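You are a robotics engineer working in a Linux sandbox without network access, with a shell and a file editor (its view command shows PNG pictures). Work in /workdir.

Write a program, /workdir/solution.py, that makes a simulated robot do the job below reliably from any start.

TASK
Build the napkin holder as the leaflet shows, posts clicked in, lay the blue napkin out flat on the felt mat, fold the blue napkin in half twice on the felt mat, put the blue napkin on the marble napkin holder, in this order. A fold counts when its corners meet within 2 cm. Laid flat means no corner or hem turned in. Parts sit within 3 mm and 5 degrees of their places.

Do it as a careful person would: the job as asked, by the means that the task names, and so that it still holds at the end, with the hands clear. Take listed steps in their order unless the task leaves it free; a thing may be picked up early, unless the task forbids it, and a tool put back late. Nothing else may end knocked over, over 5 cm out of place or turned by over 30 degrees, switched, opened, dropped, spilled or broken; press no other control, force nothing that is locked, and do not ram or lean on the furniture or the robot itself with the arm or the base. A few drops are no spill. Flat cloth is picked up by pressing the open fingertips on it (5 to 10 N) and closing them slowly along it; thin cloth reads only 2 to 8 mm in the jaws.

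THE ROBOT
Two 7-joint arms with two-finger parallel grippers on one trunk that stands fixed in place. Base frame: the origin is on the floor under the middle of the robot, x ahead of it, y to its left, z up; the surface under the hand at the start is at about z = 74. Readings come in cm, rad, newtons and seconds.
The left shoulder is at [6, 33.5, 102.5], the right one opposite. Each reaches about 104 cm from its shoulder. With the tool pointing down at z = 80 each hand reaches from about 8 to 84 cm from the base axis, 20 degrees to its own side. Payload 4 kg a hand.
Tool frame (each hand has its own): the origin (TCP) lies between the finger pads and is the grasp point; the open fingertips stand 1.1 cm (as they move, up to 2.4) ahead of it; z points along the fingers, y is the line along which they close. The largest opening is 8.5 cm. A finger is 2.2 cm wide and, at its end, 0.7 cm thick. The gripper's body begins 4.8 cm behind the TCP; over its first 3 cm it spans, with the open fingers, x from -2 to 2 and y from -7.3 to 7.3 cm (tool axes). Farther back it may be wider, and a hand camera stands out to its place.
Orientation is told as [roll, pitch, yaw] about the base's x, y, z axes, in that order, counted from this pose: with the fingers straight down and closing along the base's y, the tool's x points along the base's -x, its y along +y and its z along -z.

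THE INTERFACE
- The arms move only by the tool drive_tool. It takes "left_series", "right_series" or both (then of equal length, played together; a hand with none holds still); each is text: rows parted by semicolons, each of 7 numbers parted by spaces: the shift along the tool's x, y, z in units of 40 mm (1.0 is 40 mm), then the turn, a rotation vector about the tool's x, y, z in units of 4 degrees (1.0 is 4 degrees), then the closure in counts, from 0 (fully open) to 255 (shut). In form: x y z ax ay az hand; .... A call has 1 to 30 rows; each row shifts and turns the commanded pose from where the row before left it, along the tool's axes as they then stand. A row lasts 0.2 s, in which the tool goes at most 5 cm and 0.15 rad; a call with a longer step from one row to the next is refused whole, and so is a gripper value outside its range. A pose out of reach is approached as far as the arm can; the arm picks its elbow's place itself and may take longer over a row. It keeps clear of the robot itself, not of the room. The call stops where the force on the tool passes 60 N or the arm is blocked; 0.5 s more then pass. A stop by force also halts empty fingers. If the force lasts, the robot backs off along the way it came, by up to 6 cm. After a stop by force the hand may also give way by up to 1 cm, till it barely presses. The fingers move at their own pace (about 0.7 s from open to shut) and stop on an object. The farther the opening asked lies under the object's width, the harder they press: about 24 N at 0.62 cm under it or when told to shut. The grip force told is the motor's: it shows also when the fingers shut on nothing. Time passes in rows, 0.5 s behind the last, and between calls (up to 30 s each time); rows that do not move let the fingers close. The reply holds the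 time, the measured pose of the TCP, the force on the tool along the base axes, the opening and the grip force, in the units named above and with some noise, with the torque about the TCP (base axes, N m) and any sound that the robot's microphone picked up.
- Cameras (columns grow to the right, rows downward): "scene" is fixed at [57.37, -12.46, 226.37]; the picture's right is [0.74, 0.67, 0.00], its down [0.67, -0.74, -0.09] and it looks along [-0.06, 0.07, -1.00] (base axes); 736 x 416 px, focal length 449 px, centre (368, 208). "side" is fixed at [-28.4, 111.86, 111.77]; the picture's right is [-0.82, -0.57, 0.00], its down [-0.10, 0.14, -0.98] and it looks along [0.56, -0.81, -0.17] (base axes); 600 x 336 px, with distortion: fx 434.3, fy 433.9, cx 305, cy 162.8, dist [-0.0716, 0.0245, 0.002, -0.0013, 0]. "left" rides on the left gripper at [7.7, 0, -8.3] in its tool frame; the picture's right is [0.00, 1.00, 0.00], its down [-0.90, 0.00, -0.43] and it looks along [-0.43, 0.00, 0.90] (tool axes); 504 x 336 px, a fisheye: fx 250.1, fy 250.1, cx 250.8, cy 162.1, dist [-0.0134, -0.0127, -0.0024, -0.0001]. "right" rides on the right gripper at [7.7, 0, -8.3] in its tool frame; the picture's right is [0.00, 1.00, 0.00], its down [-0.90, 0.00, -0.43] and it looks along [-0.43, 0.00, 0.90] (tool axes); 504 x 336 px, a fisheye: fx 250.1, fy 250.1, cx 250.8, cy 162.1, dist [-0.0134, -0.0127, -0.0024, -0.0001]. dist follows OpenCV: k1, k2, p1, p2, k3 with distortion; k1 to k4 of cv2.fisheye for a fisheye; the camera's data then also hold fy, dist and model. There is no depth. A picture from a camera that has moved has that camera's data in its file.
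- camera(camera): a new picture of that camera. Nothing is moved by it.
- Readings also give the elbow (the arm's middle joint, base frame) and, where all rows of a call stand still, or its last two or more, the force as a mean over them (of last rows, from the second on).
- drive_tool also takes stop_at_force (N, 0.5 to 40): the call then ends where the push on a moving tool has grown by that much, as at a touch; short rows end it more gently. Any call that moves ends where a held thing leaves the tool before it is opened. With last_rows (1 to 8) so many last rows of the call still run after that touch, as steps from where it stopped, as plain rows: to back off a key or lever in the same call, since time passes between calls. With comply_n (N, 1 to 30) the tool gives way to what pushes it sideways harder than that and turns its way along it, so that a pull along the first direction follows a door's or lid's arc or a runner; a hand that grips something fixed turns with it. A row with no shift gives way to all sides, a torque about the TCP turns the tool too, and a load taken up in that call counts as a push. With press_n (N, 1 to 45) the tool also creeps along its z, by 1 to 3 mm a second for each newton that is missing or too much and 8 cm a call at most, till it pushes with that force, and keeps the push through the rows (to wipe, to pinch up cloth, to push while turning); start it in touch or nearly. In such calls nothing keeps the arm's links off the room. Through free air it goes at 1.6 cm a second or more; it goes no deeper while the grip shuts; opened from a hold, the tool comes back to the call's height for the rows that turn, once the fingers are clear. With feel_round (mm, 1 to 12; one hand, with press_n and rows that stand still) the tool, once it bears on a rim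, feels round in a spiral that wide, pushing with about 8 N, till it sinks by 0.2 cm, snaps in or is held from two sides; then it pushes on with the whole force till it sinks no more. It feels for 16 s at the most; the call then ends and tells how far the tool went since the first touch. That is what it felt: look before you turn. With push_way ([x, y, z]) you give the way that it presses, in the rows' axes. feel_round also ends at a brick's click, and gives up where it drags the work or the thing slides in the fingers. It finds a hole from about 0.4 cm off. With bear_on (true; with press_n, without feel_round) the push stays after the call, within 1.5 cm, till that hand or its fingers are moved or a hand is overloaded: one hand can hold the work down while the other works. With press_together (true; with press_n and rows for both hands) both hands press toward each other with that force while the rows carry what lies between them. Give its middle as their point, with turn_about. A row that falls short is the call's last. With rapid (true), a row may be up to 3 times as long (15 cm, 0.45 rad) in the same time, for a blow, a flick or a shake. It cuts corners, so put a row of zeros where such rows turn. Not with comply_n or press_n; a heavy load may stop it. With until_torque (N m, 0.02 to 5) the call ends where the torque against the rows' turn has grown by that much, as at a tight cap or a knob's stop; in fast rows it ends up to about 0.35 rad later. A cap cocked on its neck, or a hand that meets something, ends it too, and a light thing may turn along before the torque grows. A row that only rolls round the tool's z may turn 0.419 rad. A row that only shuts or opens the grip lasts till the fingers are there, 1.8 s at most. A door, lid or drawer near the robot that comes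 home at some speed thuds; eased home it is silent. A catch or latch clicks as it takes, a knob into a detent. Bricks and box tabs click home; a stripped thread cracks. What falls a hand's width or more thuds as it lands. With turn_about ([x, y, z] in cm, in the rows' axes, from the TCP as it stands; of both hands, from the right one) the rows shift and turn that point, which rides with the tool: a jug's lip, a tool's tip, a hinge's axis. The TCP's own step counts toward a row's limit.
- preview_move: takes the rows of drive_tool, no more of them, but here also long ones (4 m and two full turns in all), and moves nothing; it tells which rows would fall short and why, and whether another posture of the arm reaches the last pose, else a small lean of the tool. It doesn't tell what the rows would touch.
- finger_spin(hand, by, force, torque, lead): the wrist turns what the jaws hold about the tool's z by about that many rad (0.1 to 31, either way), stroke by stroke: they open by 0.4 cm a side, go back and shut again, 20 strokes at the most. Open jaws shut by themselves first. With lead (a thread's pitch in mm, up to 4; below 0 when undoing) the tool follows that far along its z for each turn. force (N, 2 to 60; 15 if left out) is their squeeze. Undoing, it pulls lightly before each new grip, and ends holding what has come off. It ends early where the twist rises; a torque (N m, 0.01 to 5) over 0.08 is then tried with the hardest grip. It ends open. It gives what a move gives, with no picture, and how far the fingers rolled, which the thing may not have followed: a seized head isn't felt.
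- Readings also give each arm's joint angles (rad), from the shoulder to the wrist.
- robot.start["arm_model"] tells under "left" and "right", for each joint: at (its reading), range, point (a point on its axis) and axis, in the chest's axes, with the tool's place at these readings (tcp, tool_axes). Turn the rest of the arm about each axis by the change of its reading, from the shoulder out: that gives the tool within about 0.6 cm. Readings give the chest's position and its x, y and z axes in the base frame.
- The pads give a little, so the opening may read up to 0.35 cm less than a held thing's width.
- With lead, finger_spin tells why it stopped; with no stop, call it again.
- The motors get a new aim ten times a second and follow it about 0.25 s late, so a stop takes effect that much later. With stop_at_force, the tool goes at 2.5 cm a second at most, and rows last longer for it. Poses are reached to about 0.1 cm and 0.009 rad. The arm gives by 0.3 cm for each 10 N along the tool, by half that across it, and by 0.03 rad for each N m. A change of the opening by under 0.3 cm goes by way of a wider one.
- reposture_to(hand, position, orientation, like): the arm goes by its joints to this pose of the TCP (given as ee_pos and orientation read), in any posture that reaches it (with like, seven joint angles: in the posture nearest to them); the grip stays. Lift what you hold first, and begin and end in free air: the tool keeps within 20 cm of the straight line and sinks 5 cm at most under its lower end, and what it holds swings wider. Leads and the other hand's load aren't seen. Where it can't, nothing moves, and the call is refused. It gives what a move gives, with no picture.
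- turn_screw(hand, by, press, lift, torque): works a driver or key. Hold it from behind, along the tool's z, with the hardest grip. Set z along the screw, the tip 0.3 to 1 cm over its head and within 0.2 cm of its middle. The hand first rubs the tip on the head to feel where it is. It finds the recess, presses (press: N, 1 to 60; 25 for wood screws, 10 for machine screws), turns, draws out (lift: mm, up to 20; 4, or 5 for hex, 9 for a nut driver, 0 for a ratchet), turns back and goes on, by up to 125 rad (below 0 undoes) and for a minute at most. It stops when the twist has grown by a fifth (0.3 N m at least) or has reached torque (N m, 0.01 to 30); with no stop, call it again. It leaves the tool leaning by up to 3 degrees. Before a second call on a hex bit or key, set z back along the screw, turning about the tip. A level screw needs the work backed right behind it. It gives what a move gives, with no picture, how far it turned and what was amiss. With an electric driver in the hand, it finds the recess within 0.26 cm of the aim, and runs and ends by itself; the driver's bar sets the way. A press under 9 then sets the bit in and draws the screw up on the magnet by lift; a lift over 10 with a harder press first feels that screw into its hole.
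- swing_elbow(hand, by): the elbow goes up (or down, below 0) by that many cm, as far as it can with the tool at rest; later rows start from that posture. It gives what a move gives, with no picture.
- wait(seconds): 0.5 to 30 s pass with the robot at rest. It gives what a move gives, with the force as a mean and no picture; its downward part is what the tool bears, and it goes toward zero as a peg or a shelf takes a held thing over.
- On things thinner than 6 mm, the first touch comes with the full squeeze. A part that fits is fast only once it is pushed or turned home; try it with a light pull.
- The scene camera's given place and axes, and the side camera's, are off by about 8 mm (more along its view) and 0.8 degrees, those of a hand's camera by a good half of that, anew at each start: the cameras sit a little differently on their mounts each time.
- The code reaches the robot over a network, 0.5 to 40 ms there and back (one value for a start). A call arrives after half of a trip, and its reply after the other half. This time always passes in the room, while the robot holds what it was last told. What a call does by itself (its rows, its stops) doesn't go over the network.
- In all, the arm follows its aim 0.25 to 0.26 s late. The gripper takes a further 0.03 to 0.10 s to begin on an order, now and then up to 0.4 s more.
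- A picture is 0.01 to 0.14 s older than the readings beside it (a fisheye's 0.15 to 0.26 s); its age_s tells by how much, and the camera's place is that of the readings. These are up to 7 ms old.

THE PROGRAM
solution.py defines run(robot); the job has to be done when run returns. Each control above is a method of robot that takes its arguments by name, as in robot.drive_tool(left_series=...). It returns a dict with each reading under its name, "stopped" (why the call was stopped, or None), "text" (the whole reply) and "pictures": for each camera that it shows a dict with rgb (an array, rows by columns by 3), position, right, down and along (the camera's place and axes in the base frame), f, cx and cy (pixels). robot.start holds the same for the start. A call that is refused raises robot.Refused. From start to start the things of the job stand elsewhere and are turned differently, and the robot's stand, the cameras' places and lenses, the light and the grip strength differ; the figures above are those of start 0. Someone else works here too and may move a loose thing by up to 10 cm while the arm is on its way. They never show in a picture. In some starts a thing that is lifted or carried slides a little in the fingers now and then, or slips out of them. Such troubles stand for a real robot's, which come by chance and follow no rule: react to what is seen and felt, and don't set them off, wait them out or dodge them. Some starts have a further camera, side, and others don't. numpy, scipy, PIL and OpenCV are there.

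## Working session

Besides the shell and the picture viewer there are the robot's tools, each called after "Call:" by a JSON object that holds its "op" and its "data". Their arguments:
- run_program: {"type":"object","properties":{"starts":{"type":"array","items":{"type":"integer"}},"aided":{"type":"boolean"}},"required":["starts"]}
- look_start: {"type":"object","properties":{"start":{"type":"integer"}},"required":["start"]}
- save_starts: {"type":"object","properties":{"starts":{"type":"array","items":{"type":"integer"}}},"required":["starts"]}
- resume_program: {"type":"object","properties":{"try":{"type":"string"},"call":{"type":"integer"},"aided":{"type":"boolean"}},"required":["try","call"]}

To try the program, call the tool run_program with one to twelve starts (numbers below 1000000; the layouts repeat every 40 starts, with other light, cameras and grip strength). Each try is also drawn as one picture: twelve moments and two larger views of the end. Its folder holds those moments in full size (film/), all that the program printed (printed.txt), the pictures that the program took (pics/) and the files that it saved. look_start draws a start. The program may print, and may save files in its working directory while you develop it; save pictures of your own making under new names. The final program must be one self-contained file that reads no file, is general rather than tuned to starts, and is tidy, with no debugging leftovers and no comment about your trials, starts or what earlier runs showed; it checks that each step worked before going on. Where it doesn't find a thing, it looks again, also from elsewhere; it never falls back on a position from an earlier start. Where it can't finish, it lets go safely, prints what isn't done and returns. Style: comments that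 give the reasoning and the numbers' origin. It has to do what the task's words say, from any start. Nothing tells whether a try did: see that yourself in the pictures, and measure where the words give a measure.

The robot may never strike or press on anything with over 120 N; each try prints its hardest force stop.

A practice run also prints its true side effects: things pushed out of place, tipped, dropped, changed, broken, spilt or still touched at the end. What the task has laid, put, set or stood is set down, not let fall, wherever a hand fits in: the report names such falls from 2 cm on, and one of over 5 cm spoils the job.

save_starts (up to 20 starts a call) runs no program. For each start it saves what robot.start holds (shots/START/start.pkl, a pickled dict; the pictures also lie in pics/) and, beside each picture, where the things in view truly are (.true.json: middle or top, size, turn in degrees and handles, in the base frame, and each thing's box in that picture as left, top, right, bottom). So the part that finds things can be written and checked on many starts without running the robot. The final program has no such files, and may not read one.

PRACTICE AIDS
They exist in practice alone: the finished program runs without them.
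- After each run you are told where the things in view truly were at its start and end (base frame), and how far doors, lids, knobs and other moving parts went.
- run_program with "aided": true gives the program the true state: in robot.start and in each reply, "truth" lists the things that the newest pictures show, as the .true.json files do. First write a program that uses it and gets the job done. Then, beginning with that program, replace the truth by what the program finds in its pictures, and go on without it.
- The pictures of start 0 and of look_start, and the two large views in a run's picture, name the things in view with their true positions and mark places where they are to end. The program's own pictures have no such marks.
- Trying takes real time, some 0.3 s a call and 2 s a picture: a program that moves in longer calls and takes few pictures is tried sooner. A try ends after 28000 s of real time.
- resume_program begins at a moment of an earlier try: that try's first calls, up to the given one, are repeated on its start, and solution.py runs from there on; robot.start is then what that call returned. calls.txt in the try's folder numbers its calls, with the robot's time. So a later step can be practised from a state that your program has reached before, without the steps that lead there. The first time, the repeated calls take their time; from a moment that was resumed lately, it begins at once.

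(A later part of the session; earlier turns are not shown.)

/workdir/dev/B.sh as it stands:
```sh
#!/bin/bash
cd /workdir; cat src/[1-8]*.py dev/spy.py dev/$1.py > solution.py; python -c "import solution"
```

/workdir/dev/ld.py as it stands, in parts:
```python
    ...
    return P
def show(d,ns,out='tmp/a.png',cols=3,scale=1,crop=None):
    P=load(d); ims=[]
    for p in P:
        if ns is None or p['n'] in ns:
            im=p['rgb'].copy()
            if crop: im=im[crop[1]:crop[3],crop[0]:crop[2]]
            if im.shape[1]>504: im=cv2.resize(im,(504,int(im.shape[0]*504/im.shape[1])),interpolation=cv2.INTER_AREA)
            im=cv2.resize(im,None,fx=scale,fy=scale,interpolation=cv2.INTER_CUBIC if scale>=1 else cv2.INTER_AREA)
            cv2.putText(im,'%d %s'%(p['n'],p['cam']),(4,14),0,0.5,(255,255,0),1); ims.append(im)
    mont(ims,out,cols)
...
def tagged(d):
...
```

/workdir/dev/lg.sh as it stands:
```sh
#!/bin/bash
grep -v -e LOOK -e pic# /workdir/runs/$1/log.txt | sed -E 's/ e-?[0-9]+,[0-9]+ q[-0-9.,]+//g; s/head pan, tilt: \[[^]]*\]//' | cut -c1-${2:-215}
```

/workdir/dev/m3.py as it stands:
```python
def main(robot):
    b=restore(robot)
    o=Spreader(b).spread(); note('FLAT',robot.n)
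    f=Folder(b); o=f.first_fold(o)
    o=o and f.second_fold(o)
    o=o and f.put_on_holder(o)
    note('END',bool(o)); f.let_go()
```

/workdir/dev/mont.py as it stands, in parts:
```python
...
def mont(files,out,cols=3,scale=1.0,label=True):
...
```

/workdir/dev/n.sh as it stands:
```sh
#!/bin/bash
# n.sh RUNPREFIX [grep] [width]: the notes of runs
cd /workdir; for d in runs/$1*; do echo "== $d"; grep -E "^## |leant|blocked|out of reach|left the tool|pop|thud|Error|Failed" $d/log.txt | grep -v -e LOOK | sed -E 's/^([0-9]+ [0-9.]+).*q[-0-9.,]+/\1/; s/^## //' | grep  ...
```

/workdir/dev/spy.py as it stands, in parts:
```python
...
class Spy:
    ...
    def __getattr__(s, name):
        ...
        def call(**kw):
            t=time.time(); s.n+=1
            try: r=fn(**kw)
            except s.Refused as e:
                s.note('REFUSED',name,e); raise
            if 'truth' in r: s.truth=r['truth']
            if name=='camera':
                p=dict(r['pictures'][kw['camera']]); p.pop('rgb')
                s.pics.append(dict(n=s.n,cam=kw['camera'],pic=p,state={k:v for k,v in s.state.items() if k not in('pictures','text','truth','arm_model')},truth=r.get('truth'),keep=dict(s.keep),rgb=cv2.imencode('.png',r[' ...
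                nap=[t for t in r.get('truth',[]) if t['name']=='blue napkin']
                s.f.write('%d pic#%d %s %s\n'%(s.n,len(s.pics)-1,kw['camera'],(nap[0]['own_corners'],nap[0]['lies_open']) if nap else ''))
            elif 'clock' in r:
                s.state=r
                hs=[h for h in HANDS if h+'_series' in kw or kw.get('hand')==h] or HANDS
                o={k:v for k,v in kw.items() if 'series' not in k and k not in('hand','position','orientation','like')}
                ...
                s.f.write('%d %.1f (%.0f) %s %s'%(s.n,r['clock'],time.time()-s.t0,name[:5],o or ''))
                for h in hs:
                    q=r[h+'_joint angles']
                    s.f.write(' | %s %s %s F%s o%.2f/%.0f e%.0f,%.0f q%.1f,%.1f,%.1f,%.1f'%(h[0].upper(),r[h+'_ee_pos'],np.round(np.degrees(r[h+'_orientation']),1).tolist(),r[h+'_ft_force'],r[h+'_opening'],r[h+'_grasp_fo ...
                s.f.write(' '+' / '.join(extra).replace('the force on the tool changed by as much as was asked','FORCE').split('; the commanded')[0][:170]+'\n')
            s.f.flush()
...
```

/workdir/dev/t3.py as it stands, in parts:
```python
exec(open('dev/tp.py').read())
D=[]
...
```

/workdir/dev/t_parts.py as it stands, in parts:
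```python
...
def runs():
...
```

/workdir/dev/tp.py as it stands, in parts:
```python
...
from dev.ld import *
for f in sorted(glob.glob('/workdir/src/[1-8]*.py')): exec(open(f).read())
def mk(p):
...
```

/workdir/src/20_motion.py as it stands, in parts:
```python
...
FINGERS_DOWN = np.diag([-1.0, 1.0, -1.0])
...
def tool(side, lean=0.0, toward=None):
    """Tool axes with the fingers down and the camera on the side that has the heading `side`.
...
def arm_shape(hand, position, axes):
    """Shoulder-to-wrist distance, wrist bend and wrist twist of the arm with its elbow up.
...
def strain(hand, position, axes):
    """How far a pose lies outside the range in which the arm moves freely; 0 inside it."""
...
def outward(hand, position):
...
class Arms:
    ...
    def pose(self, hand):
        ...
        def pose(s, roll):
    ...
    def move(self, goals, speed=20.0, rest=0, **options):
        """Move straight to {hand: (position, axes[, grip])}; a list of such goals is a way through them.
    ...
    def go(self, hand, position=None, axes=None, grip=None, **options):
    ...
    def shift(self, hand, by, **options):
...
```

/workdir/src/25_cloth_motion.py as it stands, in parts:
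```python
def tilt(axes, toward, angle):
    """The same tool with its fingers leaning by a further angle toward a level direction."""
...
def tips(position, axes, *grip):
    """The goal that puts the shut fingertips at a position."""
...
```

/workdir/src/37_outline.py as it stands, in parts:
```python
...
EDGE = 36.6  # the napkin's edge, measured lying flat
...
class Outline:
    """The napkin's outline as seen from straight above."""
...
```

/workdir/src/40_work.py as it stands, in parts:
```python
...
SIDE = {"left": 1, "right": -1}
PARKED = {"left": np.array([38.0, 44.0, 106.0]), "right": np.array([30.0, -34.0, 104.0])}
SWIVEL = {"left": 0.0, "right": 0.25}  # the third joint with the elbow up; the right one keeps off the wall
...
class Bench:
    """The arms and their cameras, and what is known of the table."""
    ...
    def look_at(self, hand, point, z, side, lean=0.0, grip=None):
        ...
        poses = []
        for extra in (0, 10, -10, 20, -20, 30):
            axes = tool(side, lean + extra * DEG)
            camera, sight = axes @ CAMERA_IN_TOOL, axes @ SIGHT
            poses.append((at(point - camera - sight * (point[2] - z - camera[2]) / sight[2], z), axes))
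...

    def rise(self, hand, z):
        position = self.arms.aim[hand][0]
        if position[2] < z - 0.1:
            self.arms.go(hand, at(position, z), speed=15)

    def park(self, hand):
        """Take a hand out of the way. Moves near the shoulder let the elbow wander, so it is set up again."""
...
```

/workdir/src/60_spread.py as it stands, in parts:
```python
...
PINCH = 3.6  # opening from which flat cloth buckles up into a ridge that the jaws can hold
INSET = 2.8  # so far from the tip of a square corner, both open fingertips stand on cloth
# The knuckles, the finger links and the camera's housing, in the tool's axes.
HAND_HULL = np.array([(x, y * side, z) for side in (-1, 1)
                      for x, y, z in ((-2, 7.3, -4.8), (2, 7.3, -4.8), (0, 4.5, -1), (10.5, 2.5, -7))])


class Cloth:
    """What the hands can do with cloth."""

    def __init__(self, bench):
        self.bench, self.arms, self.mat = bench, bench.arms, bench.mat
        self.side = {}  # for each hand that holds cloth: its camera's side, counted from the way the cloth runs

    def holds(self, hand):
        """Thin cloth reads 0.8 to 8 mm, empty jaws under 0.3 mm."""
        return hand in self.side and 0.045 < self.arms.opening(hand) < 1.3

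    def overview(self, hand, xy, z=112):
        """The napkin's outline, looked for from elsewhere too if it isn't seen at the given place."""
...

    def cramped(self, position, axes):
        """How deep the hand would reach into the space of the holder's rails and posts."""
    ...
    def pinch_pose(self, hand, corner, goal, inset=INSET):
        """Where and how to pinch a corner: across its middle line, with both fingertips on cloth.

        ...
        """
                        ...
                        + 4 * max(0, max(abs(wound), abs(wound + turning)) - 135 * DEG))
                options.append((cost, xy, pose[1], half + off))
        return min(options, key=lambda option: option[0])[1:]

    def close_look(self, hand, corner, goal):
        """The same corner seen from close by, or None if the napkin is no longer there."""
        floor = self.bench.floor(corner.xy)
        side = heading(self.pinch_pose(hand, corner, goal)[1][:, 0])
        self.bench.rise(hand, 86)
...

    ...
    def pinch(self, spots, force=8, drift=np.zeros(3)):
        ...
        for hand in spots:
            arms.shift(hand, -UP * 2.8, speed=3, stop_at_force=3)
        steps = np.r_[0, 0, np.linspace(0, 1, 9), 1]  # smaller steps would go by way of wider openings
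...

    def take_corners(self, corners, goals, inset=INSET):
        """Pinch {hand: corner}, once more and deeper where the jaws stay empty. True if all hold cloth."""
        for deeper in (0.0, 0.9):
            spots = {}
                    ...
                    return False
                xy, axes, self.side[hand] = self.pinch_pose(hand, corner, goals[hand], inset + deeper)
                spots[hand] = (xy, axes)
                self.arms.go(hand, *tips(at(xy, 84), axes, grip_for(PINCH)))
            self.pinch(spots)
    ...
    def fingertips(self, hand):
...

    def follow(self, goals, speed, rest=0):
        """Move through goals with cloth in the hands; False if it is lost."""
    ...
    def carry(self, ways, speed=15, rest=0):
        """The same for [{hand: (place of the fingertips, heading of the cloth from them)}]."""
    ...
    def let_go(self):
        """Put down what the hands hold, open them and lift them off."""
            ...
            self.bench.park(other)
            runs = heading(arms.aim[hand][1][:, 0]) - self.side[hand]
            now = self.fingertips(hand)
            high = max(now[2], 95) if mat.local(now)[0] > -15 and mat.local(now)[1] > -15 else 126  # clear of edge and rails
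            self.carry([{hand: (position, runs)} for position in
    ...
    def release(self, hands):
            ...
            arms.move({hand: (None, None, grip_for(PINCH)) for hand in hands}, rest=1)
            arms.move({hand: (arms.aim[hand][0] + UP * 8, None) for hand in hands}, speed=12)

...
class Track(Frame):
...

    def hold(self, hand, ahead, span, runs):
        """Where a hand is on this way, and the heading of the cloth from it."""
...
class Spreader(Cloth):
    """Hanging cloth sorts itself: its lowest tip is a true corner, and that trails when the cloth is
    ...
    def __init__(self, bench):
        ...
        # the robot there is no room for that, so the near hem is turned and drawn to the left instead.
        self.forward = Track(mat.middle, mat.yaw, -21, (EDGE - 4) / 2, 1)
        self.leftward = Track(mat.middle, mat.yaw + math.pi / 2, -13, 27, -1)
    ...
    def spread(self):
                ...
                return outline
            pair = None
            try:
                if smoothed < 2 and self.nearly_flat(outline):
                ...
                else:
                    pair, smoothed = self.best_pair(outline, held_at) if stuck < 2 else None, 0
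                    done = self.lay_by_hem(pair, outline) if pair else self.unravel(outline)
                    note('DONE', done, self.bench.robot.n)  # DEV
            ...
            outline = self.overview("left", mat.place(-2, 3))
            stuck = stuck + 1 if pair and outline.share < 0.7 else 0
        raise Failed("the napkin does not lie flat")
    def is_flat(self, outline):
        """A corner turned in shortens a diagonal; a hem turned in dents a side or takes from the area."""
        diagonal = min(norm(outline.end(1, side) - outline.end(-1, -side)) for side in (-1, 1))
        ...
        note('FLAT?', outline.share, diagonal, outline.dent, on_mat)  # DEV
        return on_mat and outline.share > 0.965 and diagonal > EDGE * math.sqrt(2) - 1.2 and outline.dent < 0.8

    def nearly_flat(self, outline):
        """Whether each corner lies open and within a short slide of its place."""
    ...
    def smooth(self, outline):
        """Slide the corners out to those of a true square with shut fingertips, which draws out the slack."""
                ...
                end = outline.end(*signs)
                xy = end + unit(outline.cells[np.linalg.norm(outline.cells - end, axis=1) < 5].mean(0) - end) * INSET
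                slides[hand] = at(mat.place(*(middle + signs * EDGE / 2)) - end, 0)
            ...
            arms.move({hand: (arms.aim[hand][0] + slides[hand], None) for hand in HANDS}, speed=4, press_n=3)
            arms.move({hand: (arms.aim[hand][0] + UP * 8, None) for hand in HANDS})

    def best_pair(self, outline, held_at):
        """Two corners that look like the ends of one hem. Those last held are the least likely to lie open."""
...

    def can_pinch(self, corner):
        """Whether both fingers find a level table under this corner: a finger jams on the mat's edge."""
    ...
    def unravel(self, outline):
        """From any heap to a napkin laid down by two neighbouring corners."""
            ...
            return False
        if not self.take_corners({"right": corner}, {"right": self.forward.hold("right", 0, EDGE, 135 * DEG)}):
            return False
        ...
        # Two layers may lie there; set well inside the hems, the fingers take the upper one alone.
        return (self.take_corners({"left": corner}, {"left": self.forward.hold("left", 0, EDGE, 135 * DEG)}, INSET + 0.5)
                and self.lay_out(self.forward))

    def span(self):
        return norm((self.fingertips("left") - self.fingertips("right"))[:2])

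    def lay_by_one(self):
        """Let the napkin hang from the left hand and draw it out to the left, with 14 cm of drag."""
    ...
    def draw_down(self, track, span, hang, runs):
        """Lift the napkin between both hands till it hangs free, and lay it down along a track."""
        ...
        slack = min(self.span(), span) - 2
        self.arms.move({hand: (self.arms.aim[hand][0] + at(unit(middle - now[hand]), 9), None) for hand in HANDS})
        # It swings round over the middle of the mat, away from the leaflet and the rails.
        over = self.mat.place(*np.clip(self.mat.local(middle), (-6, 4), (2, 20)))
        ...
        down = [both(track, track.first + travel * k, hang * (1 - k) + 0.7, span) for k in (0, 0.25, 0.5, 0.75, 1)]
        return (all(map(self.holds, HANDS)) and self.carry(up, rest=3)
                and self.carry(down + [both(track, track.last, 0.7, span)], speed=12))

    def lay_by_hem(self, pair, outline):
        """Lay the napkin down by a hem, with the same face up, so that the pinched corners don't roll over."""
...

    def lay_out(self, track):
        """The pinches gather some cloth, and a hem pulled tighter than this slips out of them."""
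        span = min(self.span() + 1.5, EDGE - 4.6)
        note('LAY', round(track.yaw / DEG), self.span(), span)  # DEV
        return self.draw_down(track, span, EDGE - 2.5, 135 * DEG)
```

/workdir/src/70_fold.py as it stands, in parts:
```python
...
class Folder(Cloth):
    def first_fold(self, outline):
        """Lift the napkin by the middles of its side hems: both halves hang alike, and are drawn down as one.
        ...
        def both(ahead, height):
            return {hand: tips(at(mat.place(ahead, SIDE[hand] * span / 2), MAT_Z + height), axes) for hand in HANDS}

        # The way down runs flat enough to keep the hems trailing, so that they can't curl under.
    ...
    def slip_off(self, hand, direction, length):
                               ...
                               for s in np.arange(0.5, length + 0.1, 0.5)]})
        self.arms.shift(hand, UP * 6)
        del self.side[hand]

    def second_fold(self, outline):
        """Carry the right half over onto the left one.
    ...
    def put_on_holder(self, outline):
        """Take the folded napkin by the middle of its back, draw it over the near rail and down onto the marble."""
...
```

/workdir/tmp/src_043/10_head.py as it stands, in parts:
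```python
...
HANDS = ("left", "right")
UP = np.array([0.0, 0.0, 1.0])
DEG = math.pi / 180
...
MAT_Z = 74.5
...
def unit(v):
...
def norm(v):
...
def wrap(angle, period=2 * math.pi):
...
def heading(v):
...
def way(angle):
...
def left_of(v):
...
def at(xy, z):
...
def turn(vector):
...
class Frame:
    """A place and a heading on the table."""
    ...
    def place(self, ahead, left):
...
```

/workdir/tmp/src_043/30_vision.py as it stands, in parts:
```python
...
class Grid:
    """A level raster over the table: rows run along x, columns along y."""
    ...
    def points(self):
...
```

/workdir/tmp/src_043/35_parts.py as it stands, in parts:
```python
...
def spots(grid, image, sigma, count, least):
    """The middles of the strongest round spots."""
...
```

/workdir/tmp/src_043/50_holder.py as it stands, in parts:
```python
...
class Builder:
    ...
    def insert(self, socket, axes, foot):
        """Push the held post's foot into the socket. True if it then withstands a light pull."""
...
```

```bash
cd /workdir; dev/n.sh 044 . 210
```

```text
== runs/044_start6
MAT [47.81, -8.05] -0.02
HOLDER [43.37, -44.99] -0.07
OUTLINE 0.18 [2.73, 38.51] [16.08, 20.49] -23.67 3.14 [121, 112, 94, 97, 129] T[[43.2, 29.2, 74.5], [53.3, 18.9, 74.1], [56.5, 37.4, 75.0], [44.7, 38.9, 74.1]] 0.2
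FLAT? 0.18 20.68 3.14 False
CORNER left ([53.1, 19.1], 110, 110) off[0.3, 14.1]
PINCHED {'l': 0.25}
OUTLINE 0.25 [1.66, 36.21] [17.88, 27.68] -31.60 3.23 [73, 90, 99, 116] T[[53.1, 20.6, 77.0], [52.3, 33.1, 74.2], [45.8, 26.0, 75.7], [42.1, 16.5, 74.4]] 0.25
SINGLE 22.47 73.41 off[0.8, 10.1] off[8.0, 15.3]
CORNER left ([41.6, 17.1], 79, 80) off[0.8, 9.5]
PINCHED {'l': 0.03}
CORNER left ([41.1, 15.2], 92, 87) off[1.0, 9.0]
PINCHED {'l': 0.2}
OUTLINE 0.46 [7.5, 28.34] [37.9, 27.75] -42.97 2.56 [108, 95, 101, 92] T[[51.5, 8.0, 75.2], [63.6, 1.0, 74.6], [35.2, 20.0, 74.2], [51.2, 38.9, 74.5]] 0.47
SINGLE 39.05 95.10 off[0.4, 13.6] off[2.5, 25.6]
CORNER right ([63.4, 1.2], 99, 97) off[0.2, 13.8]
PINCHED {'r': 0.0}
CORNER right ([63.4, 1.1], 95, 82) off[0.3, 13.7]
PINCHED {'r': 0.17}
OUTLINE 0.41 [-3.69, 14.15] [23.11, 39.94] -2.03 2.24 [91, 108, 95, 89] T[[43.4, -6.4, 74.6], [34.4, -17.1, 76.1], [56.2, 9.7, 74.6], [39.1, 22.2, 74.2]] 0.42
CORNER left ([56.0, 9.7], -173, 93) off[0.2, 20.6]
PINCHED {'l': 0.19}
LAY 0 29.32 30.82
DONE True 89
OUTLINE 0.83 [1.05, -1.55] [34.84, 36.26] 1.68 2.00 [93, 56, 83, 101] T[[35.4, -28.6, 74.6], [65.8, -25.0, 75.2], [64.7, 6.9, 76.8], [31.5, 7.4, 76.0]] 0.85
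FLAT? 0.83 47.04 2.00 True
CORNER left ([31.5, 7.6], -45, 104) off[0.2, 33.2]
CORNER right ([35.4, -28.4], 56, 91) off[0.2, 30.6]
PINCHED {'l': 0.0, 'r': 0.18}
CORNER left ([30.7, 6.4], -37, 96) off[0.3, 34.4]
PINCHED {'l': 0.17}
LAY 90 30.27 31.77
DONE True 125
OUTLINE 0.91 [1.08, 12.27] [36.6, 35.65] 3.61 2.07 [94, 91, 79, 84] T[[30.5, 21.1, 75.1], [31.9, -15.0, 75.3], [67.8, -11.5, 76.2], [64.1, 23.3, 74.9]] 0.93
FLAT? 0.91 49.24 2.07 False
CORNER left ([67.8, -11.3], 144, 106) off[0.2, 34.8]
CORNER right ([31.8, -15.0], 50, 91) off[0.1, 36.1]
PINCHED {'l': 0.15, 'r': 0.0}
CORNER right ([32.6, -15.3], 49, 86) off[0.3, 32.8]
PINCHED {'r': 0.14}
LAY 0 30.39 31.89
DONE True 160
OUTLINE 0.93 [0.88, 0.6] [36.19, 36.61] 0.56 1.00 [92, 74, 87, 95] T[[31.0, -26.2, 75.1], [66.9, -25.4, 75.4], [65.6, 7.8, 76.6], [31.0, 10.2, 75.5]] 0.94
FLAT? 0.93 49.30 1.00 True
OUTLINE 0.95 [0.74, 0.6] [36.28, 36.6] 0.00 0.94 [95, 80, 81, 99] T[[30.5, -25.8, 75.1], [66.9, -25.6, 74.9], [65.9, 8.5, 76.4], [30.6, 10.4, 75.5]] 0.97
OUTLINE 0.97 [0.98, 0.67] [36.45, 36.45] 0.00 0.55 [95, 89, 85, 96] T[[30.8, -25.7, 75.1], [67.3, -25.7, 74.6], [66.6, 10.1, 76.0], [30.8, 10.4, 75.4]] 0.99
FLAT? 0.97 50.58 0.55 True
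FLAT 195
PINCHED {'l': 0.21, 'r': 0.21}
Traceback (most recent call last):
AttributeError: 'Folder' object has no attribute 'span'
```

```bash
cd /workdir; grep -E -B3 "## PINCHED" runs/044_start6/log.txt | grep -E "press_n|PINCHED" | sed -E 's/ e-?[0-9]+,[0-9]+ q[-0-9.,]+//g; s/drive //' | cut -c1-230; python - <<'E'
exec(open('dev/tp.py').read())
P=[p for p in tagged('runs/044_start6') if p['tag'] in('close_look','overview')]
ims=[]
for p in P:
    im=cv2.resize(p['rgb'][:290,60:440],None,fx=.72,fy=.72,interpolation=cv2.INTER_AREA); cv2.putText(im,'%d %s'%(p['n'],p['cam']),(4,14),0,0.45,(255,255,0),1); ims.append(im)
mont(ims,'tmp/a.png',7)
E
```

```text
13 287.3 (32) {'press_n': 8} | L [52.27, 21.77, 76.81] [-0.3, 0.1, 110.6] F[0.2, 1.2, 9.1] o0.25/41 
## PINCHED {'l': 0.25}
32 331.8 (163) {'press_n': 8} | L [42.25, 19.65, 76.56] [0.1, -0.2, -100.5] F[-0.5, 0.9, 9.9] o0.03/41 
## PINCHED {'l': 0.03}
42 348.3 (196) {'press_n': 8} | L [41.04, 18.9, 76.57] [-0.4, -0.1, 92.8] F[2.3, 0.2, 8.2] o0.20/40 
## PINCHED {'l': 0.2}
57 384.5 (297) {'press_n': 8} | R [63.0, 3.84, 77.0] [0.1, -0.2, -81.4] F[-0.8, -1.3, 9.0] o0.00/33 
## PINCHED {'r': 0.0}
67 398.1 (329) {'press_n': 8} | R [63.31, 4.87, 77.02] [0.1, 0.1, -84.7] F[0.3, 0.5, 7.5] o0.19/41 
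## PINCHED {'r': 0.17}
85 434.5 (442) {'press_n': 8} | L [52.91, 9.2, 77.02] [0.2, 0.2, -173.7] F[0.5, -0.6, 8.2] o0.45/5 
## PINCHED {'l': 0.19}
111 482.0 (525) {'press_n': 8} | L [33.58, 5.63, 77.01] [-0.1, 0.4, 134.4] F[0.0, -1.7, 8.3] o0.00/28 | R [36.98, -25.61, 77.1] [0.4, -4.6, -123.3] F[-1.1, 2.4, 7.6] o0.18/40 
## PINCHED {'l': 0.0, 'r': 0.18}
121 501.1 (571) {'press_n': 8} | L [33.86, 4.17, 77.03] [0.0, 0.1, 142.7] F[-0.3, 0.1, 7.0] o0.17/41 
## PINCHED {'l': 0.17}
146 548.8 (647) {'press_n': 8} | L [65.07, -9.65, 77.15] [0.3, 10.6, 143.1] F[-2.0, -1.5, 7.9] o0.15/36 | R [33.61, -12.72, 77.02] [-0.1, -0.2, -130.1] F[2.2, -1.1, 11.2] o0.00/33 
## PINCHED {'l': 0.15, 'r': 0.0}
156 565.5 (681) {'press_n': 8} | R [35.17, -12.52, 77.02] [-0.2, 0.2, -130.7] F[1.0, -0.8, 9.2] o0.32/6 
## PINCHED {'r': 0.14}
201 647.1 (798) {'press_n': 8} | L [48.89, 8.98, 77.03] [0.3, -0.1, -90.1] F[-1.4, 0.4, 6.7] o0.21/41 | R [49.0, -23.9, 77.02] [0.4, 0.0, -89.7] F[-0.5, -0.4, 8.3] o0.21/40 
## PINCHED {'l': 0.21, 'r': 0.21}
```

View /workdir/tmp/a.png

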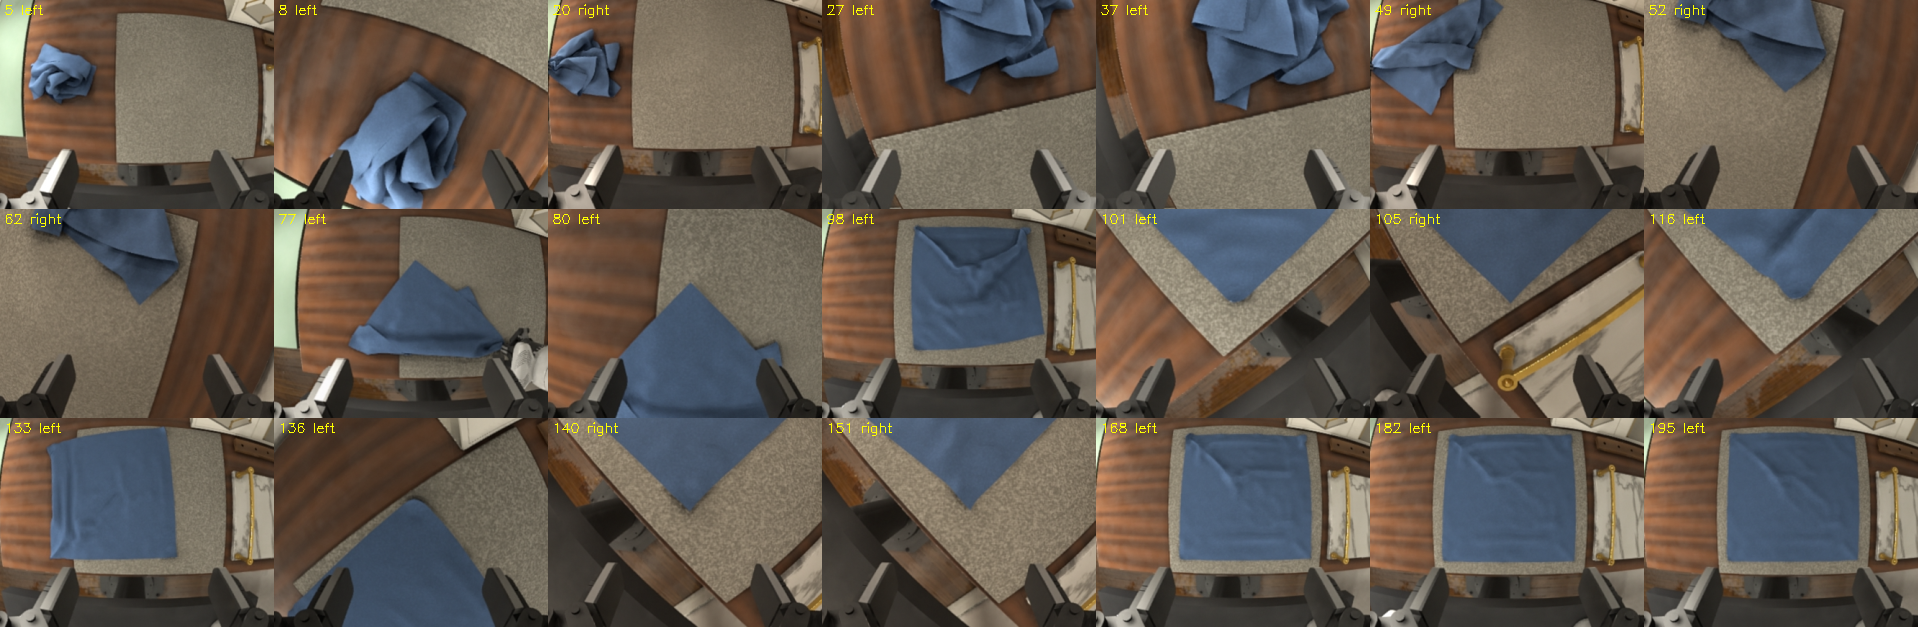

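```bash
cd /workdir && python - <<'E'
p='/workdir/src/60_spread.py'; s=open(p).read()
span='''    def span(self):
        return norm((self.fingertips("left") - self.fingertips("right"))[:2])

'''
s=s.replace(span,'').replace('    def follow(self',span+'    def follow(self')
s=s.replace('INSET = 2.8  # so far from the tip of a square corner, both open fingertips stand on cloth','INSET = 3.4  # so far from the tip of a square corner, both open fingertips stand well on cloth')
s=s.replace('''the way the cloth runs

    def holds''','''the way the cloth runs
        self.inset = {}  # and how far from the corner it took hold

    def holds''')
s=s.replace('''        """Pinch {hand: corner}, once more and deeper where''','''        """Pinch {hand: corner}, again and deeper where''').replace('for deeper in (0.0, 0.9):','for deeper in (0.0, 0.7, 1.3):')
s=s.replace('''                spots[hand] = (xy, axes)
                self.arms.go(hand, *tips(at(xy, 84)''','''                spots[hand], self.inset[hand] = (xy, axes), norm(xy - corner.xy)
                self.arms.go(hand, *tips(at(xy, 84)''')
s=s.replace('def take_corners(self, corners, goals, inset=INSET):','def take_corners(self, corners, goals):').replace('goals[hand], inset + deeper)','goals[hand], INSET + deeper)')
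s=s.replace('''135 * DEG)}, INSET + 0.5)''','''135 * DEG)})''')
s=s.replace('-21, (EDGE - 4) / 2, 1)','-21, 15.4, 1)')
s=s.replace('span = min(self.span() + 1.5, EDGE - 4.6)','span = min(self.span() + 1.5, EDGE - sum(self.inset.values()) / math.sqrt(2) - 0.2)')
s=s.replace("return self.draw_down(track, span, EDGE - 2.5, 135 * DEG)","return self.draw_down(track, span, EDGE - 3, 135 * DEG)")
s=s.replace("< 5].mean(0) - end) * INSET","< 5].mean(0) - end) * 2.8")
s=s.replace('''        """A corner turned in shortens a diagonal; a hem turned in dents a side or takes from the area."""''','''        """A corner turned in is blunt and shortens a diagonal; a hem turned in dents a side or takes from the area."""''')
s=s.replace('''        return on_mat and outline.share > 0.965 and diagonal > EDGE * math.sqrt(2) - 1.2 and outline.dent < 0.8
''','''        sharp = sum(75 * DEG < corner.angle < 103 * DEG for corner in outline.corners) == 4
        return on_mat and sharp and outline.share > 0.96 and diagonal > EDGE * math.sqrt(2) - 1.6 and outline.dent < 0.8
''')
open(p,'w').write(s)
E
cat > dev/mock.py <<'E'
# kinematic dry run of the cloth code
import sys,glob,pickle
sys.path.insert(0,'/workdir')
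for f in sorted(glob.glob('/workdir/src/[1-8]*.py')): exec(open(f).read())
def note(*a): pass
napkin=corner_off=fold_gaps=lambda *a:''
ROUNDS=3
class Mock:
    class Refused(Exception): pass
    n=0
    def __init__(s,pos):
        s.P={h:(np.array(pos[h],float),tool(0)) for h in HANDS}; s.o={h:8.5 for h in HANDS}; s.start=s.st(); s.worst={}; s.tag=''
    def st(s):
        d=dict(stopped=None,text='')
        for h in HANDS:
            p,R=s.P[h]; d[h+'_ee_pos']=p.tolist(); d[h+'_orientation']=Rotation.from_matrix(R@FINGERS_DOWN).as_euler('xyz').tolist()
            d[h+'_opening']=s.o[h]; d[h+'_ft_force']=[0,0,0]; d[h+'_joint angles']=[0,0,SWIVEL[h],0,0,0,arm_shape(h,p,R)[2]*(1 if h=='right' else -1)]
        return d
    def wait(s,seconds): return s.st()
    def drive_tool(s,**k):
        f=sys._getframe(1)
        while f.f_code.co_name not in('first_fold','second_fold','put_on_holder','smooth','unravel','lay_by_hem','<module>'): f=f.f_back
        tag='%s:%d'%(f.f_code.co_name,f.f_lineno)
        for h in HANDS:
            if h+'_series' not in k: continue
            for row in k[h+'_series'].split(';'):
                v=np.array(row.split(),float); p,R=s.P[h]
                assert norm(v[:3])*4<=5 and norm(v[3:6])*4*DEG<=0.15,(tag,row)
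                q=p+R@v[:3]*4; R2=R@turn(v[3:6]*4*DEG)
                if 'stop_at_force' in k and (q+2.45*R2[:,2])[2]<74.55: q=p
                s.P[h]=(q,R2); s.o[h]=max(0.2,np.interp(v[6],[0,120,200,240,255],[8.5,4.52,1.8,.4,0]))
                w=(strain(h,q,R2),C.cramped(q,R2)); a=arm_shape(h,q,R2)
                if w[0]>1.5 or w[1]>0.3:
                    if sum(w)>sum(s.worst.get((tag,h),[0,0])[:2]): s.worst[(tag,h)]=[round(x,1) for x in (*w,a[0],a[1]/DEG,a[2]/DEG)]
        return s.st()
def rect(mid,size):
    g=Grid(mid,30,0.15); return Outline(g,np.all(np.abs(g.points()-mid)<np.array(size)/2,axis=-1))
for m in ((47.8,2),(47.8,-13),(62.8,2),(62.8,-13)):
    m=np.array(m); R=Mock(PARKED); b=Bench(R); b.mat=Frame(m); b.holder=Frame(m+(-4.3,-37))
    b.look=lambda h:None
    C=Folder(b); cr=max(60-m[0],1.5)
    seq=[rect(m+(cr-9.1,0),(18.2,36.6)),rect(m+(cr-9.1,9),(18.3,18.3)),rect(b.holder.middle,(18.3,18.3))]
    find_napkin=lambda *a:seq.pop(0)
    o=C.first_fold(rect(m,(36.6,36.6))); o=C.second_fold(o); o=C.put_on_holder(o); assert o
    b.park('right'); S=Spreader(b); sq=rect(m,(36,36)); find_napkin=lambda *a:sq
    assert S.nearly_flat(sq); S.is_flat(sq); S.smooth(sq); b.park('right')
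    for k in range(4):
        cs=sorted(sq.corners,key=lambda c:heading(c.xy-m)); assert S.lay_by_hem((cs[k],cs[(k+1)%4]),sq); S.let_go(); b.park('right'); b.park('left')
    print(m); [print('  ',k,[float(x) for x in v]) for k,v in R.worst.items()]
E
python dev/mock.py
```

```text
[47.8  2. ]
   ('second_fold:69', 'left') [0.0, 0.7, 54.3, 35.1, 83.8]
   ('second_fold:70', 'left') [0.0, 0.7, 54.2, 34.0, 84.9]
   ('second_fold:71', 'left') [0.0, 0.7, 54.2, 34.0, 84.9]
   ('second_fold:78', 'left') [0.0, 0.4, 53.9, 33.7, 85.0]
   ('second_fold:91', 'left') [3.2, 0.0, 31.3, 10.8, 133.9]
   ('second_fold:94', 'left') [4.5, 0.0, 28.8, 11.2, 158.5]
   ('second_fold:95', 'right') [2.3, 0.0, 72.3, 77.2, -133.5]
   ('second_fold:96', 'left') [2.0, 0.0, 31.4, 14.4, 53.5]
   ('second_fold:97', 'right') [3.6, 0.0, 73.6, 90.7, -133.6]
   ('second_fold:98', 'right') [1.9, 0.0, 71.9, 80.1, -127.2]
   ('put_on_holder:114', 'right') [0.0, 6.7, 38.2, 35.2, -48.1]
   ('put_on_holder:116', 'right') [0.0, 6.7, 38.2, 35.2, -48.1]
   ('put_on_holder:118', 'right') [0.0, 5.2, 38.5, 37.3, -45.5]
[ 47.8 -13. ]
   ('second_fold:69', 'left') [0.0, 0.7, 67.7, 58.1, 77.2]
   ('second_fold:70', 'left') [0.0, 0.7, 67.7, 57.1, 77.7]
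   ('second_fold:71', 'left') [0.0, 0.7, 67.7, 57.1, 77.7]
   ('second_fold:78', 'left') [0.0, 0.4, 67.4, 56.6, 77.8]
   ('put_on_holder:114', 'right') [0.0, 6.7, 38.9, 28.9, -36.0]
   ('put_on_holder:116', 'right') [0.0, 6.7, 38.9, 28.9, -36.0]
   ('put_on_holder:118', 'right') [0.0, 5.2, 38.9, 30.6, -32.6]
[62.8  2. ]
   ('second_fold:69', 'left') [0.0, 0.6, 56.5, 36.6, 77.2]
   ('second_fold:70', 'left') [0.0, 0.7, 56.4, 36.1, 77.7]
   ('second_fold:71', 'left') [0.0, 0.7, 56.4, 35.5, 78.1]
   ('second_fold:78', 'left') [0.0, 0.4, 56.1, 35.2, 78.2]
   ('second_fold:91', 'left') [3.9, 0.0, 34.3, 8.8, 115.2]
   ('second_fold:94', 'left') [4.4, 0.0, 33.3, 7.4, 84.6]
   ('second_fold:95', 'right') [2.6, 0.0, 72.6, 72.8, -131.3]
   ('second_fold:97', 'right') [3.8, 0.0, 73.8, 85.2, -131.4]
   ('second_fold:98', 'right') [2.3, 0.0, 72.3, 76.5, -124.9]
   ('put_on_holder:114', 'right') [0.0, 6.7, 53.0, 49.6, -29.0]
   ('put_on_holder:116', 'right') [0.0, 6.7, 53.0, 49.6, -29.0]
   ('put_on_holder:118', 'right') [0.0, 5.2, 53.2, 51.5, -28.1]
   ('smooth:259', 'right') [1.8, 0.0, 71.8, 80.3, 44.8]
   ('<module>:46', 'right') [2.6, 0.0, 72.6, 85.0, 45.3]
   ('<module>:48', 'right') [1.9, 0.0, 71.9, 81.8, 119.7]
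   ('lay_by_hem:357', 'left') [3.8, 0.0, 73.8, 94.0, -121.1]
   ('lay_by_hem:357', 'right') [4.9, 0.0, 74.9, 94.2, 118.2]
[ 62.8 -13. ]
   ('second_fold:69', 'left') [0.0, 0.6, 69.5, 61.2, 72.1]
   ('second_fold:70', 'left') [0.0, 0.7, 69.5, 60.7, 72.3]
   ('second_fold:71', 'left') [0.0, 0.7, 69.4, 60.2, 72.6]
   ('second_fold:78', 'left') [0.0, 0.4, 69.2, 59.6, 72.7]
   ('second_fold:95', 'right') [2.4, 0.0, 72.4, 87.7, -122.5]
   ('second_fold:97', 'right') [3.6, 0.0, 73.6, 101.1, -122.5]
   ('put_on_holder:114', 'right') [0.0, 6.7, 53.5, 44.1, -16.0]
   ('put_on_holder:116', 'right') [0.0, 6.7, 53.5, 44.1, -16.0]
   ('put_on_holder:118', 'right') [0.0, 5.2, 53.5, 45.7, -15.0]
   ('lay_by_hem:357', 'left') [6.7, 0.0, 76.7, 91.4, -136.0]
   ('lay_by_hem:358', 'left') [5.7, 0.0, 75.7, 54.1, -6.0]
   ('<module>:48', 'right') [2.4, 0.0, 72.4, 89.2, 131.3]
   ('<module>:48', 'left') [2.5, 0.0, 72.5, 78.9, 68.0]
   ('lay_by_hem:357', 'right') [1.7, 0.0, 71.7, 81.7, 128.3]
```

```bash
cd /workdir && python - <<'E'
p='/workdir/src/60_spread.py'; s=open(p).read()
s=s.replace('''        return min(options, key=lambda option: option[0])[1:]

    def close_look''','''        return min(options, key=lambda option: option.cost)

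    def close_look''').replace('options.append((cost, xy, pose[1], half + off))','options.append(Pinch(cost, xy, pose[1], half + off))')
s=s.replace('''class Cloth:
''','''Pinch = namedtuple("Pinch", "cost xy axes side")


class Cloth:
''').replace(''', (10.5, 2.5, -7))])


Pinch''',''', (10.5, 2.5, -7))])
Pinch''')
s=s.replace('self.pinch_pose(hand, corner, goal)[1][:, 0]','self.pinch_pose(hand, corner, goal).axes[:, 0]')
s=s.replace('xy, axes, self.side[hand] = self.pinch_pose','_, xy, axes, self.side[hand] = self.pinch_pose')
a=s.index('    def best_pair'); b=s.index('    def can_pinch')
s=s[:a]+'''    def best_hem(self, outline, held_at):
        """Two corners that look like the ends of one hem, by hand, and the track to lay them down on.

        Those last held are the least likely to lie open. The same face stays up on either track, so
        that the pinched corners don't roll over.
        """
        options = []
        for a, b in itertools.permutations(filter(self.can_pinch, outline.corners), 2):
            moving = left_of(unit(b.xy - a.xy))  # from the cloth across the hem; seen this way, a lies on the left
            if 27 < norm(b.xy - a.xy) < 39.5 and np.mean((outline.cells - a.xy) @ moving > 2) < 0.06:
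                track = self.forward if abs(wrap(heading(moving) - self.mat.yaw)) < 112 * DEG else self.leftward
                corners = dict(zip(HANDS, (a, b)[::track.handed]))
                cost = abs(norm(b.xy - a.xy) - EDGE + 1) / 4
                for hand, corner in corners.items():
                    cost += (abs(corner.angle - 90 * DEG) / (20 * DEG) + 0.6 * any(norm(corner.xy - xy) < 7 for xy in held_at)
                             + 0.5 * self.pinch_pose(hand, corner, track.hold(hand)).cost)
                options.append((cost, corners, track))
        return min(options, key=lambda option: option[0])[1:] if options and outline.share > 0.46 else None

'''+s[b:]
a=s.index('    def lay_by_hem'); b=s.index('    def lay_out')
s=s[:a]+'''    def lay_by_hem(self, corners, track):
        self.bench.rise("left", 90)
        return self.take_corners(corners, {hand: track.hold(hand) for hand in HANDS}) and self.lay_out(track)

'''+s[b:]
s=s.replace('def hold(self, hand, ahead, span, runs):','def hold(self, hand, ahead=0.0, span=EDGE, runs=135 * DEG):')
s=s.replace('self.forward.hold("right", 0, EDGE, 135 * DEG)','self.forward.hold("right")').replace('self.forward.hold("left", 0, EDGE, 135 * DEG)','self.forward.hold("left")')
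s=s.replace('''            pair = None
''','''            hem = None
''').replace('pair, smoothed = self.best_pair(','hem, smoothed = self.best_hem(').replace('self.lay_by_hem(pair, outline) if pair else','self.lay_by_hem(*hem) if hem else').replace('stuck + 1 if pair and','stuck + 1 if hem and')
s=s.replace('''        self.arms.move({hand: (self.arms.aim[hand][0] + at(unit(middle - now[hand]), 9), None) for hand in HANDS})
''','''        lift = {hand: (at(now[hand] + unit(middle - now[hand]), MAT_Z + 10), self.runs(hand)) for hand in HANDS}
''').replace('and self.carry(up, rest=3)\n                and self.carry(down + [','and self.carry([lift] + up, rest=3)\n                and self.carry(down + [')
s=s.replace('''    def span(self):''','''    def runs(self, hand):
        """The heading in which the cloth runs from the hand that holds it."""
        axes = self.arms.aim[hand][1]
        upright = turn(unit(np.cross(axes[:, 2], -UP)) * math.acos(np.clip(-axes[2, 2], -1, 1))) @ axes
        return heading(upright[:, 0]) - self.side[hand]

    def span(self):''').replace('''            runs = heading(arms.aim[hand][1][:, 0]) - self.side[hand]
            now = self.fingertips(hand)
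''','''            now, runs = self.fingertips(hand), self.runs(hand)
''')
s=s.replace('''            arms.move({hand: (arms.aim[hand][0] + UP * 8, None) for hand in hands}, speed=12)''','''            self.lift_off(hands)

    def lift_off(self, hands):
        self.arms.move({hand: (self.bench.above(hand, self.arms.aim[hand][0][2] + 7), None) for hand in hands}, speed=12)''')
s=s.replace('''            arms.move({hand: (arms.aim[hand][0] + UP * 8, None) for hand in HANDS})''','''            self.lift_off(HANDS)''')
open(p,'w').write(s)
p='/workdir/src/40_work.py'; s=open(p).read()
s=s.replace('''    def rise(self, hand, z):
        position = self.arms.aim[hand][0]
        if position[2] < z - 0.1:
            self.arms.go(hand, at(position, z), speed=15)
''','''    def above(self, hand, z):
        """The place over the hand at a height, drawn toward the shoulder where the arm is too short for it."""
        position, axes = self.arms.aim[hand]
        short = max(0.0, arm_shape(hand, at(position, z), axes)[0] - 71)
        return at(position[:2] - way(outward(hand, position)) * short * 1.2, z)

    def rise(self, hand, z):
        if self.arms.aim[hand][0][2] < z - 0.1:
            self.arms.go(hand, self.above(hand, z), speed=15)
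''')
open(p,'w').write(s)
p='/workdir/src/70_fold.py'; s=open(p).read()
s=s.replace('''            return {hand: tips(at(mat.place(ahead, SIDE[hand] * span / 2), MAT_Z + height), axes) for hand in HANDS}
''','''            """A little to the left, which keeps the knuckles off the holder in the second fold."""
            return {hand: tips(at(mat.place(ahead, 1.3 + SIDE[hand] * span / 2), MAT_Z + height), axes) for hand in HANDS}
''').replace('''        self.arms.shift(hand, UP * 6)
''','''        self.lift_off([hand])
''')
open(p,'w').write(s)
p='/workdir/dev/mock.py'; s=open(p).read()
s=s.replace("cs=sorted(sq.corners,key=lambda c:heading(c.xy-m)); assert S.lay_by_hem((cs[k],cs[(k+1)%4]),sq)","cs=sorted(sq.corners,key=lambda c:heading(c.xy-m)); assert S.lay_by_hem(*S.best_hem(sq,[cs[k].xy,cs[(k+1)%4].xy]))")
s=s.replace("    print(m);","    S.unravel(sq); S.let_go()\n    print(m);").replace("if w[0]>1.5 or w[1]>0.3","if w[0]>2.5 or 0.3<w[1]<5")
open(p,'w').write(s)
E
python dev/mock.py && dev/B.sh m2
```

```text
[47.8  2. ]
   ('second_fold:70', 'left') [0.0, 0.7, 54.3, 35.1, 83.8]
   ('second_fold:71', 'left') [0.0, 0.7, 54.2, 34.0, 84.9]
   ('second_fold:72', 'left') [0.0, 0.7, 54.2, 34.0, 84.9]
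   ('second_fold:79', 'left') [0.0, 0.4, 53.9, 33.7, 85.0]
   ('second_fold:92', 'left') [3.2, 0.0, 31.3, 10.8, 133.9]
   ('second_fold:95', 'left') [4.5, 0.0, 28.8, 11.2, 158.5]
   ('put_on_holder:115', 'right') [0.0, 4.3, 38.4, 34.3, -34.2]
   ('put_on_holder:119', 'right') [0.0, 3.7, 38.8, 39.6, -43.1]
[ 47.8 -13. ]
   ('second_fold:70', 'left') [0.0, 0.7, 67.7, 58.1, 77.2]
   ('second_fold:71', 'left') [0.0, 0.7, 67.7, 57.1, 77.7]
   ('second_fold:72', 'left') [0.0, 0.7, 67.7, 57.1, 77.7]
   ('second_fold:79', 'left') [0.0, 0.4, 67.4, 56.6, 77.8]
   ('put_on_holder:115', 'right') [0.0, 4.3, 39.9, 29.4, -15.7]
   ('put_on_holder:119', 'right') [0.0, 3.7, 39.1, 32.4, -29.5]
[62.8  2. ]
   ('second_fold:70', 'left') [0.0, 0.6, 56.5, 36.6, 77.2]
   ('second_fold:71', 'left') [0.0, 0.7, 56.4, 36.1, 77.7]
   ('second_fold:72', 'left') [0.0, 0.7, 56.4, 35.5, 78.1]
   ('second_fold:79', 'left') [0.0, 0.4, 56.1, 35.2, 78.2]
   ('second_fold:92', 'left') [3.9, 0.0, 34.3, 8.8, 115.2]
   ('second_fold:95', 'left') [4.6, 0.0, 33.2, 6.9, 94.8]
   ('put_on_holder:115', 'right') [0.0, 4.3, 53.2, 49.6, -20.3]
   ('put_on_holder:119', 'right') [0.0, 3.7, 53.4, 53.3, -27.2]
   ('lay_by_hem:366', 'left') [3.8, 0.0, 73.8, 94.0, -121.1]
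   ('lay_by_hem:366', 'right') [4.9, 0.0, 74.9, 94.2, 118.2]
   ('unravel:323', 'right') [4.9, 0.0, 74.9, 94.2, 118.2]
[ 62.8 -13. ]
   ('second_fold:70', 'left') [0.0, 0.6, 69.5, 61.2, 72.1]
   ('second_fold:71', 'left') [0.0, 0.7, 69.5, 60.7, 72.3]
   ('second_fold:72', 'left') [0.0, 0.7, 69.4, 60.2, 72.5]
   ('second_fold:79', 'left') [0.0, 0.4, 69.2, 59.6, 72.7]
   ('put_on_holder:115', 'right') [0.0, 4.3, 54.2, 46.0, -5.1]
   ('put_on_holder:119', 'right') [0.0, 3.7, 53.6, 47.4, -14.1]
   ('lay_by_hem:366', 'left') [6.7, 0.0, 76.7, 91.4, -136.0]
   ('unravel:309', 'left') [3.1, 0.0, 73.1, 89.4, 124.4]
   ('unravel:331', 'left') [6.4, 0.0, 76.4, 58.4, -5.9]
   ('unravel:332', 'left') [4.0, 0.0, 74.0, 48.8, -5.9]
```

```bash
cd /workdir && sed -i "s|        tag='%s:%d'%(f.f_code.co_name,f.f_lineno)|        tag='%s:%d'%(f.f_code.co_name,f.f_lineno)+' '+'<'.join(sys._getframe(k).f_code.co_name for k in (3,4,5))|; s|for x in (\*w,a\[0\],a\[1\]/DEG,a\[2\]/DEG)|for x in (*w,a[0],a[1]/DEG,a[2]/DEG,*q,math.acos(min(1,-R2[2,2]))/DEG)|" dev/mock.py && sed -i "s|sys._getframe(k).f_code.co_name for k in (3,4,5))|[x.name for x in __import__('traceback').extract_stack()[-7:-3]])|" dev/mock.py && python dev/mock.py | grep -E "^\[|lay_by|unravel"
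```

```text
[47.8  2. ]
[ 47.8 -13. ]
[62.8  2. ]
   ('lay_by_hem:366 take_corners<close_look<look_at<go', 'left') [3.8, 0.0, 73.8, 94.0, -121.1, 79.3, 18.5, 88.0, 10.0]
   ('lay_by_hem:366 take_corners<close_look<look_at<go', 'right') [4.9, 0.0, 74.9, 94.2, 118.2, 79.3, -14.5, 88.0, 10.0]
   ('unravel:323 take_corners<close_look<look_at<go', 'right') [4.9, 0.0, 74.9, 94.2, 118.2, 79.3, -14.5, 88.0, 10.0]
[ 62.8 -13. ]
   ('lay_by_hem:366 take_corners<close_look<look_at<go', 'left') [6.7, 0.0, 76.7, 91.4, -136.0, 79.1, 3.8, 88.0, 10.0]
   ('lay_by_hem:366 <module><lay_by_hem<take_corners<go', 'left') [3.2, 0.0, 73.2, 82.3, -131.6, 78.1, 2.8, 87.1, 17.5]
   ('unravel:309 take_corners<close_look<look_at<go', 'left') [3.1, 0.0, 73.1, 89.4, 124.4, 46.0, -29.3, 88.0, 10.0]
   ('unravel:331 <module><unravel<take_corners<go', 'left') [6.4, 0.0, 76.4, 58.4, -5.9, 77.2, -27.4, 86.0, 35.0]
   ('unravel:331 unravel<take_corners<pinch<hover', 'left') [6.1, 0.0, 76.1, 55.8, -6.1, 77.2, -27.4, 82.5, 35.0]
   ('unravel:331 take_corners<pinch<shift<go', 'left') [5.9, 0.0, 75.9, 51.6, -6.4, 77.2, -27.4, 77.0, 35.0]
   ('unravel:331 <module><unravel<take_corners', 'left') [5.9, 0.0, 75.9, 51.6, -6.4, 77.2, -27.4, 77.0, 35.0]
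   ('unravel:331 <module><unravel<take_corners<pinch', 'left') [5.9, 0.0, 75.9, 51.8, -6.4, 77.2, -27.4, 77.3, 35.0]
   ('unravel:332 lay_out<draw_down<carry<follow', 'left') [4.0, 0.0, 74.0, 48.8, -5.9, 76.8, -27.3, 79.5, 38.7]
```

```bash
cd /workdir && python - <<'E'
p='/workdir/src/40_work.py'; s=open(p).read()
s=s.replace('''        for extra in (0, 10, -10, 20, -20, 30):
            axes = tool(side, lean + extra * DEG)
''','''        for away, extra in itertools.product((0, 15, 30), (0, 10, -10, 20, -20, 30)):
            axes = tilt(tool(side, lean + extra * DEG), way(outward(hand, point)), away * DEG)
''')
open(p,'w').write(s)
E
python dev/mock.py | grep -E "^\[|lay_by|unravel" | cut -c1-150; dev/B.sh m2
```

```text
[47.8  2. ]
[ 47.8 -13. ]
[62.8  2. ]
[ 62.8 -13. ]
   ('unravel:331 <module><unravel<take_corners<go', 'left') [6.4, 0.0, 76.4, 58.4, -5.9, 77.2, -27.4, 86.0, 35.0]
   ('unravel:331 unravel<take_corners<pinch<hover', 'left') [6.1, 0.0, 76.1, 55.8, -6.1, 77.2, -27.4, 82.5, 35.0]
   ('unravel:331 take_corners<pinch<shift<go', 'left') [5.9, 0.0, 75.9, 51.6, -6.4, 77.2, -27.4, 77.0, 35.0]
   ('unravel:331 <module><unravel<take_corners', 'left') [5.9, 0.0, 75.9, 51.6, -6.4, 77.2, -27.4, 77.0, 35.0]
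   ('unravel:331 <module><unravel<take_corners<pinch', 'left') [5.9, 0.0, 75.9, 51.8, -6.4, 77.2, -27.4, 77.3, 35.0]
   ('unravel:332 lay_out<draw_down<carry<follow', 'left') [4.0, 0.0, 74.0, 48.8, -5.9, 76.8, -27.3, 79.5, 38.7]
```

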